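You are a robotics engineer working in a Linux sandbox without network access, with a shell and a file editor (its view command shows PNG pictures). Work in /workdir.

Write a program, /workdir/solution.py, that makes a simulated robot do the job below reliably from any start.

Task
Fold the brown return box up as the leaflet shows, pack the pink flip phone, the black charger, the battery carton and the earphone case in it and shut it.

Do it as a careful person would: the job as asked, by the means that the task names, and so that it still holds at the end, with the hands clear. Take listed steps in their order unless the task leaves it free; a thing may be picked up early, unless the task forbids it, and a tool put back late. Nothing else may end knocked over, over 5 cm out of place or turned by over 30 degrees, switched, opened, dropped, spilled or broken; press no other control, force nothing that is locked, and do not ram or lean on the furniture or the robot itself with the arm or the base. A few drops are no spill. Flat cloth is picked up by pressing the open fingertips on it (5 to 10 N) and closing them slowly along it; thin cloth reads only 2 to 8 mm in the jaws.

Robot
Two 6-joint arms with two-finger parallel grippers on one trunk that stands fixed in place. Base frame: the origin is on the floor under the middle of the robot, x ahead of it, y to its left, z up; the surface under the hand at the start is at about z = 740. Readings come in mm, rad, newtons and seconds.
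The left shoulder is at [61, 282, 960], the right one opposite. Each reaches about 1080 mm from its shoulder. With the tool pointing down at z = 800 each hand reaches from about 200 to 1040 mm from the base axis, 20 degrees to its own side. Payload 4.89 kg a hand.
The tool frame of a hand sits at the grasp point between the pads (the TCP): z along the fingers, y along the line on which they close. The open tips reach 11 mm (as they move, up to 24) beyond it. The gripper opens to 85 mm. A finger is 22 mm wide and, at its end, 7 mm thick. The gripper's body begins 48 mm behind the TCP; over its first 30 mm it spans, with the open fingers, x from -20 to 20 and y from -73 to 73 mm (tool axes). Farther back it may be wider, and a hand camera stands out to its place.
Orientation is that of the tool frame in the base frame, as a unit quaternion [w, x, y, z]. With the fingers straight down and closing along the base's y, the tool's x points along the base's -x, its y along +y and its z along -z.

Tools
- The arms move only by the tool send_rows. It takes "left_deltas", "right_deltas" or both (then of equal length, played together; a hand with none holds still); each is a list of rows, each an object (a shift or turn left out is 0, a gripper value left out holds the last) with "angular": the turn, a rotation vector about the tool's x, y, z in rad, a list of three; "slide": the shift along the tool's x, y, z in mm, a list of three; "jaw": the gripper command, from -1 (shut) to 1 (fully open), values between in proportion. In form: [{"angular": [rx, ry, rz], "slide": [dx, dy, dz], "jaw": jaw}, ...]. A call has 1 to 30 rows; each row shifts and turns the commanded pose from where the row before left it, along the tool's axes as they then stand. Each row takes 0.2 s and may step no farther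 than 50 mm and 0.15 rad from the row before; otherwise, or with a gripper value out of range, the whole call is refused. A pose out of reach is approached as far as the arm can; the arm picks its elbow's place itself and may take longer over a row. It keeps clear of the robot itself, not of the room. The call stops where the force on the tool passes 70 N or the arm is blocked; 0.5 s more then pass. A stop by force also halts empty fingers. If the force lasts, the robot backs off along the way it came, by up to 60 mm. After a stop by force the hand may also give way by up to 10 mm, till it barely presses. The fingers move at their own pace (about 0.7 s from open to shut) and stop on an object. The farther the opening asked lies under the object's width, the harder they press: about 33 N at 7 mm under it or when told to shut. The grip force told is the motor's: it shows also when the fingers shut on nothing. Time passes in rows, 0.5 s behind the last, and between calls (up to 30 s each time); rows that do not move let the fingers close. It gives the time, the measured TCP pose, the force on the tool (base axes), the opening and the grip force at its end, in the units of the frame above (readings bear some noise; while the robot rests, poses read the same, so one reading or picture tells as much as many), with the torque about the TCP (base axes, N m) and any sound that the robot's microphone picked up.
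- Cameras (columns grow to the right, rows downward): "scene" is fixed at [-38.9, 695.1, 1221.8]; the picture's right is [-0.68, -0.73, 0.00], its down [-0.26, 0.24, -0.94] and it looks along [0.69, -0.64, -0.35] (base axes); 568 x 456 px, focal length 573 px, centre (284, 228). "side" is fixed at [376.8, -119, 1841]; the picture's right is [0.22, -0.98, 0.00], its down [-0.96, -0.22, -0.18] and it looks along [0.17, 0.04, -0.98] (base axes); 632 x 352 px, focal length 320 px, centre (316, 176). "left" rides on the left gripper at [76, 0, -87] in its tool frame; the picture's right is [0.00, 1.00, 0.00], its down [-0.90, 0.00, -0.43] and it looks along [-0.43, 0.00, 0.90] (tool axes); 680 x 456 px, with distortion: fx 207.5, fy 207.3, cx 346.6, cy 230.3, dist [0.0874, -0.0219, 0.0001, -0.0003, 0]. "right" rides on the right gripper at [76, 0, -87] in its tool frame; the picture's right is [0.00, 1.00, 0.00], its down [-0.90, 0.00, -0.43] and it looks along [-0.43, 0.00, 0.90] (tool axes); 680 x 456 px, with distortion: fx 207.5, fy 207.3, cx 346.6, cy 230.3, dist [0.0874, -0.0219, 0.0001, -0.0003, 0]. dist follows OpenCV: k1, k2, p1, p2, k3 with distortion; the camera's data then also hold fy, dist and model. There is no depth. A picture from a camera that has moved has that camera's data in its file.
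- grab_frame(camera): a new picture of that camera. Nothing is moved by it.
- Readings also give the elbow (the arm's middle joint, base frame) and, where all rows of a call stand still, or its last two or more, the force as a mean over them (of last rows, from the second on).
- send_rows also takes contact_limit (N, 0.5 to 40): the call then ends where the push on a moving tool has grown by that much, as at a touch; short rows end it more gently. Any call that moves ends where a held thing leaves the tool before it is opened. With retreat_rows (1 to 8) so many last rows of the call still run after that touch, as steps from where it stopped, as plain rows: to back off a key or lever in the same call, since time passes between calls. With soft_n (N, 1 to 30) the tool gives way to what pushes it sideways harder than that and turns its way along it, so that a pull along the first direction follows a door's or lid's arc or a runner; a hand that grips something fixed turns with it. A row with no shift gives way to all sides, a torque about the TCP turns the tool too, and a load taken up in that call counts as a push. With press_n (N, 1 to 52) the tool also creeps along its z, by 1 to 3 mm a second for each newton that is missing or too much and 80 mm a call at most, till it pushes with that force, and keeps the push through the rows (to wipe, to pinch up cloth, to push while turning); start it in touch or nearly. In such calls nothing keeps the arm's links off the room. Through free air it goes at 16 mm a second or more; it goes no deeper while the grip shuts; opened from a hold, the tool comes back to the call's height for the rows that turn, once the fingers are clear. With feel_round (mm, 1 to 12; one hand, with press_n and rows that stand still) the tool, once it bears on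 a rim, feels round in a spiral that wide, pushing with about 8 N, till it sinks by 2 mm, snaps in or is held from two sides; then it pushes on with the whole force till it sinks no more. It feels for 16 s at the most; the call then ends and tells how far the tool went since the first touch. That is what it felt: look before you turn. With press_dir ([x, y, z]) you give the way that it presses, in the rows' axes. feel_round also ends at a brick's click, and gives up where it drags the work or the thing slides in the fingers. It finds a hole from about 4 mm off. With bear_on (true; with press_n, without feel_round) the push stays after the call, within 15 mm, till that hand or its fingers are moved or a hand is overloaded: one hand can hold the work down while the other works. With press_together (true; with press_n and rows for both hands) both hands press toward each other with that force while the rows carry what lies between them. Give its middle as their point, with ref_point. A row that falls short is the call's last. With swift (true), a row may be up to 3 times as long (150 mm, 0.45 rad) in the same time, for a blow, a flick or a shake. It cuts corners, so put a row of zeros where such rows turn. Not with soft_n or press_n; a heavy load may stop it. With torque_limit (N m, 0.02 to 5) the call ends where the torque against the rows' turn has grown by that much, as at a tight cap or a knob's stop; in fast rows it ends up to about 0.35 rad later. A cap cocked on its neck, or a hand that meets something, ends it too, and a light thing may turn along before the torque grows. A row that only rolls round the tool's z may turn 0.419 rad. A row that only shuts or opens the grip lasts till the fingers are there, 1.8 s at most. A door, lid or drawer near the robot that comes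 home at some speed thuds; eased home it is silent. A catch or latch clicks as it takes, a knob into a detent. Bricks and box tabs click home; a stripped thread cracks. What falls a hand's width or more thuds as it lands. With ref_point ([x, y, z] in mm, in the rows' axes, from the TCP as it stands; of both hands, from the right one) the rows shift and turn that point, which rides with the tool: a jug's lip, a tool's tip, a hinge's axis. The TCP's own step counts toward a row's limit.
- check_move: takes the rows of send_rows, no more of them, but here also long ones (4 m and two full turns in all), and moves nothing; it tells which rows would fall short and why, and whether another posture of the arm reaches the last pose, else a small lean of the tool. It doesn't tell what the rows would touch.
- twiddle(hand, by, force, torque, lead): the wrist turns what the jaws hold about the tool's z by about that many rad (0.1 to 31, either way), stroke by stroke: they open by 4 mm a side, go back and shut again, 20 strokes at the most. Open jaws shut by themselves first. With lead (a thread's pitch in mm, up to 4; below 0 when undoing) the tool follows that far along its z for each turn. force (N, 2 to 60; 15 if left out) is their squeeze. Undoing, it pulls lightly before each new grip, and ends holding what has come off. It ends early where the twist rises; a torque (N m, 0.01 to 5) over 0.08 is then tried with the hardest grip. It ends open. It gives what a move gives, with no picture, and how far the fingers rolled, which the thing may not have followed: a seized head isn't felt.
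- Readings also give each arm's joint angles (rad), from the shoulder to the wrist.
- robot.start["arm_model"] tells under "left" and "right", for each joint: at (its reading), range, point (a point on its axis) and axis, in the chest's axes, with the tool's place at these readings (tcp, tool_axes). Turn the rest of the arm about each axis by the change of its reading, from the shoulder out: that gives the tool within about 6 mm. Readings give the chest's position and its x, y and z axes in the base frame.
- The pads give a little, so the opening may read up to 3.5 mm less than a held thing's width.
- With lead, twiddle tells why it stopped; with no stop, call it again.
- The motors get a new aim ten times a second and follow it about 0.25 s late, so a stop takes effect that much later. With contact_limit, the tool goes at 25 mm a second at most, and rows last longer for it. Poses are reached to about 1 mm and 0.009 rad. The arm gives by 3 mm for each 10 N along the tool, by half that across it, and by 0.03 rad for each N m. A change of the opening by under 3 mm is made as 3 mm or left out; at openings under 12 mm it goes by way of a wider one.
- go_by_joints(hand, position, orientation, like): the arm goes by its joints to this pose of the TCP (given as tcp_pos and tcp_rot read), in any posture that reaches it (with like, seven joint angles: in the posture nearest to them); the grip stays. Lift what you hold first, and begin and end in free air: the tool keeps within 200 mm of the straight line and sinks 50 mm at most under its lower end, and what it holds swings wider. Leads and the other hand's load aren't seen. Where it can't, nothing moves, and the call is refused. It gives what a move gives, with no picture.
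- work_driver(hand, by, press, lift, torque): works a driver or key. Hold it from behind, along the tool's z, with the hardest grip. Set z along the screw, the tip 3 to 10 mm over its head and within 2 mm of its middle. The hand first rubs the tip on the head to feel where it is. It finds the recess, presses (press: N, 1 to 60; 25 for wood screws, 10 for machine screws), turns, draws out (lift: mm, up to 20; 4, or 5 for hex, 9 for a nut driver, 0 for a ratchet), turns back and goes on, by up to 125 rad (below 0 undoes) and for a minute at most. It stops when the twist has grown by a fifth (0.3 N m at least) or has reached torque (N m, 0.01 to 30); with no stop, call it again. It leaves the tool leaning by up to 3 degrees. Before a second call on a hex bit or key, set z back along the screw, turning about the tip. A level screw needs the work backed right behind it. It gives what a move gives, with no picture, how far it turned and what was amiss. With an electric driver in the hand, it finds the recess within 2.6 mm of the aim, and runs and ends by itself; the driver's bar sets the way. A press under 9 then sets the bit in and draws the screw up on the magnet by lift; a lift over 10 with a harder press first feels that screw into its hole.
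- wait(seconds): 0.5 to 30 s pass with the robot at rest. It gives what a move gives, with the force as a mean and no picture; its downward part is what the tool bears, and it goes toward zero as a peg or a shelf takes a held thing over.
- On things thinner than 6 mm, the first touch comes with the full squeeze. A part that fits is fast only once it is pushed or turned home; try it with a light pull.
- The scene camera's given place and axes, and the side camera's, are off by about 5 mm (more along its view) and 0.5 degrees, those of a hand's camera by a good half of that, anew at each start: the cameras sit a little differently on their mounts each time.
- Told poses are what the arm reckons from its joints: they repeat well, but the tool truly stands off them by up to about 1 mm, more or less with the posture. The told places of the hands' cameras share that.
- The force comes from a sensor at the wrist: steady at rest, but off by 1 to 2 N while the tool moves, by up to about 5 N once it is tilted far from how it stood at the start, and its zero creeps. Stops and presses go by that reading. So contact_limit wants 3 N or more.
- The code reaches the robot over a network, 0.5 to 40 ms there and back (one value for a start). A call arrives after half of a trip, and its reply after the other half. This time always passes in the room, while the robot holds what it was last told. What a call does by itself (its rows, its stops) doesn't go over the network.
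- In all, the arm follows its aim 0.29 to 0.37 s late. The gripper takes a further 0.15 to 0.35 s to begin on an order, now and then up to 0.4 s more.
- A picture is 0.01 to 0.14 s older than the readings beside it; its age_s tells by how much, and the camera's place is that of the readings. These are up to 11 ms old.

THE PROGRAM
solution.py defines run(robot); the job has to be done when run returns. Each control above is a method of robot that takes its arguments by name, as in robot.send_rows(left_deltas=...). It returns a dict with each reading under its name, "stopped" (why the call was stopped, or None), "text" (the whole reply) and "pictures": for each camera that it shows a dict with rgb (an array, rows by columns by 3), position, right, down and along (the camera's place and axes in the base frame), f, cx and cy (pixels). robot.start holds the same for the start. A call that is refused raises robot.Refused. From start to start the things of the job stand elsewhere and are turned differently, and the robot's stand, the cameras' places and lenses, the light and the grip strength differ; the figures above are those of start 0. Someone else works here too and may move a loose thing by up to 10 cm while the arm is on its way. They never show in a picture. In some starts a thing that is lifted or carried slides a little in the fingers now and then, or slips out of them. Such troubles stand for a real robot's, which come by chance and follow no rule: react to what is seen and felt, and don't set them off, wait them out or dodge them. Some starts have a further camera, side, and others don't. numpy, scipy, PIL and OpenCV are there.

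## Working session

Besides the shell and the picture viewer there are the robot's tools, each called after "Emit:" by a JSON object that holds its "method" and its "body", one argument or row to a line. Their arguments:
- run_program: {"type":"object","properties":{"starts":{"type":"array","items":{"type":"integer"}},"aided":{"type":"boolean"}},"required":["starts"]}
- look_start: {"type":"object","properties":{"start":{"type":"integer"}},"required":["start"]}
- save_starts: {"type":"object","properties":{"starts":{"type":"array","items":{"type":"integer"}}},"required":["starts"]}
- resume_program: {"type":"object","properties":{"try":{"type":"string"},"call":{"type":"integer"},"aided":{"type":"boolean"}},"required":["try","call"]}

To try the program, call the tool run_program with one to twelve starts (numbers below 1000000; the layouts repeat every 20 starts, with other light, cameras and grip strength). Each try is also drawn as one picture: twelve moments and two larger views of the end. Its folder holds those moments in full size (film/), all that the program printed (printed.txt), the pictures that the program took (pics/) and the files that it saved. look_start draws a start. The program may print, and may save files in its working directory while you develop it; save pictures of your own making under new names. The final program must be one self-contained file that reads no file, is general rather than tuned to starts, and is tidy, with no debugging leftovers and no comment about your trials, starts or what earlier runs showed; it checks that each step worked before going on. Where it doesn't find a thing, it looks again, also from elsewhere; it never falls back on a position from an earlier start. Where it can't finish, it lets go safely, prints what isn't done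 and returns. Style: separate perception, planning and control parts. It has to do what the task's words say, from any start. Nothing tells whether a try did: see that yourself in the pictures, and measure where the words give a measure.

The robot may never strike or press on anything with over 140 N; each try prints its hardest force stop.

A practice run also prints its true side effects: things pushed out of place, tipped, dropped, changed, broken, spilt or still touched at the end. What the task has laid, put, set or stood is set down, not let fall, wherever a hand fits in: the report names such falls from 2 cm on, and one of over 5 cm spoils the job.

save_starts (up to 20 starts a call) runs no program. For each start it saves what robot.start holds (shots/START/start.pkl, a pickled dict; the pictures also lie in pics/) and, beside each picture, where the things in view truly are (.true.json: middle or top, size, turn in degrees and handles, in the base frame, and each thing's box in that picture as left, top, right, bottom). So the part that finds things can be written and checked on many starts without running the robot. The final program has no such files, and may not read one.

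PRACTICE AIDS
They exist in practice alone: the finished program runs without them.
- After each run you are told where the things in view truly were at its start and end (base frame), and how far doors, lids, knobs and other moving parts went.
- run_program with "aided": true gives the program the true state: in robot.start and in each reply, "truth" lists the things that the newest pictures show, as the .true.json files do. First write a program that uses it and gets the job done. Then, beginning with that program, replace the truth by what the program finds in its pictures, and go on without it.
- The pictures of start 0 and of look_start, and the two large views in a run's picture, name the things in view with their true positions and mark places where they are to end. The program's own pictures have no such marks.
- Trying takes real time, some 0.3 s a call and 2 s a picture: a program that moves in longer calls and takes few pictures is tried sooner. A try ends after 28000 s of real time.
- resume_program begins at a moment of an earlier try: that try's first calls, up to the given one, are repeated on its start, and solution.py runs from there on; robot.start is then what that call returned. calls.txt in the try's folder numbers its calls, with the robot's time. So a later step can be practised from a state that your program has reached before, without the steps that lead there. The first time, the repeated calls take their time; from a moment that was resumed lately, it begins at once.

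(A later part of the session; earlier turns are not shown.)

View /workdir/w/close_047.png

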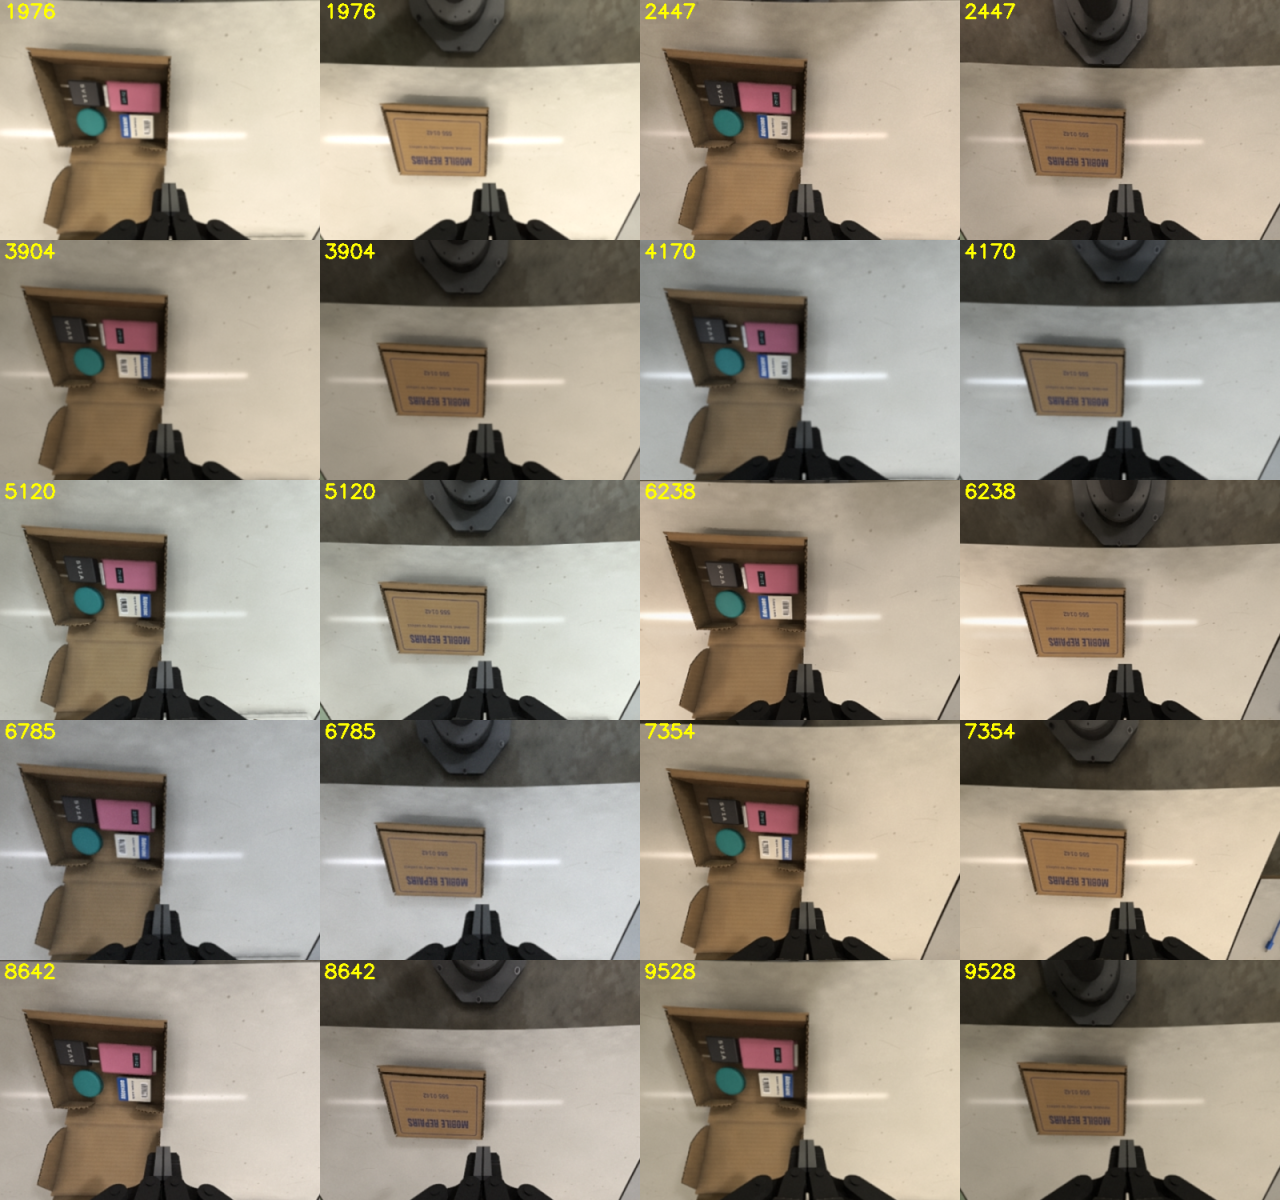

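```bash
cd /workdir && python3 - <<'EOF'
import cv2,numpy as np
rows=[('9528',['433_right','440_right','447_right','455_right','461_right']),('7354',['381_left','384_left','390_left','445_right','453_right']),('1976',['358_left','361_left','368_left','372_left','388_left'])]
out=[]
for s,fs in rows:
    r=[]
    for f in fs:
        im=cv2.resize(cv2.imread(f'runs/047_start{s}/pics/{f}.png')[0:400,90:590],(300,240),interpolation=cv2.INTER_AREA)
        cv2.putText(im,s+' '+f,(5,18),0,.55,(0,0,255),2); r.append(im)
    out.append(np.hstack(r))
cv2.imwrite('w/trouble_047.png',np.vstack(out))
EOF
cmp solution.py runs/047_start9528/solution.py && cmp solution.py runs/046_start4561/solution.py && echo same; cat runs/04[67]_start*/printed.txt | sort | uniq -c
```

```text
same
     20 The box is folded, packed and shut.
      1 pack the battery carton: stopped in row 13 (right hand): the held thing left the tool; the commanded pose is now the measured one
      1 pack the battery carton: the battery carton is not in the fingers
      1 pack the battery carton: the pictures do not show it done
      1 pack the pink flip phone: stopped in row 6 (left hand): the held thing left the tool; the commanded pose is now the measured one
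      1 pack the pink flip phone: the pink flip phone is not in the fingers
      1 stand up and lock the front wall: the box is not where it was
      1 stand up and lock the front wall: the inner wall does not lie against the front wall
```

View /workdir/w/trouble_047.png

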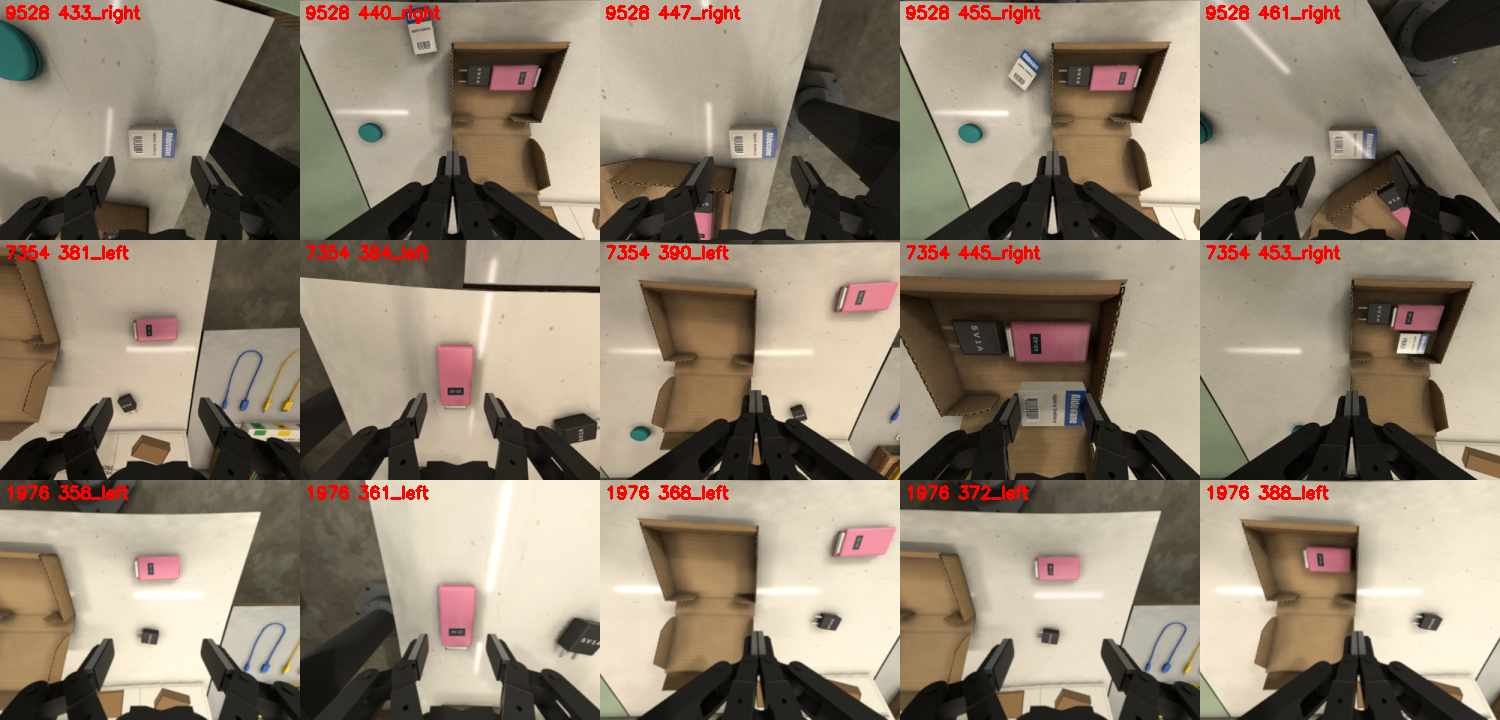

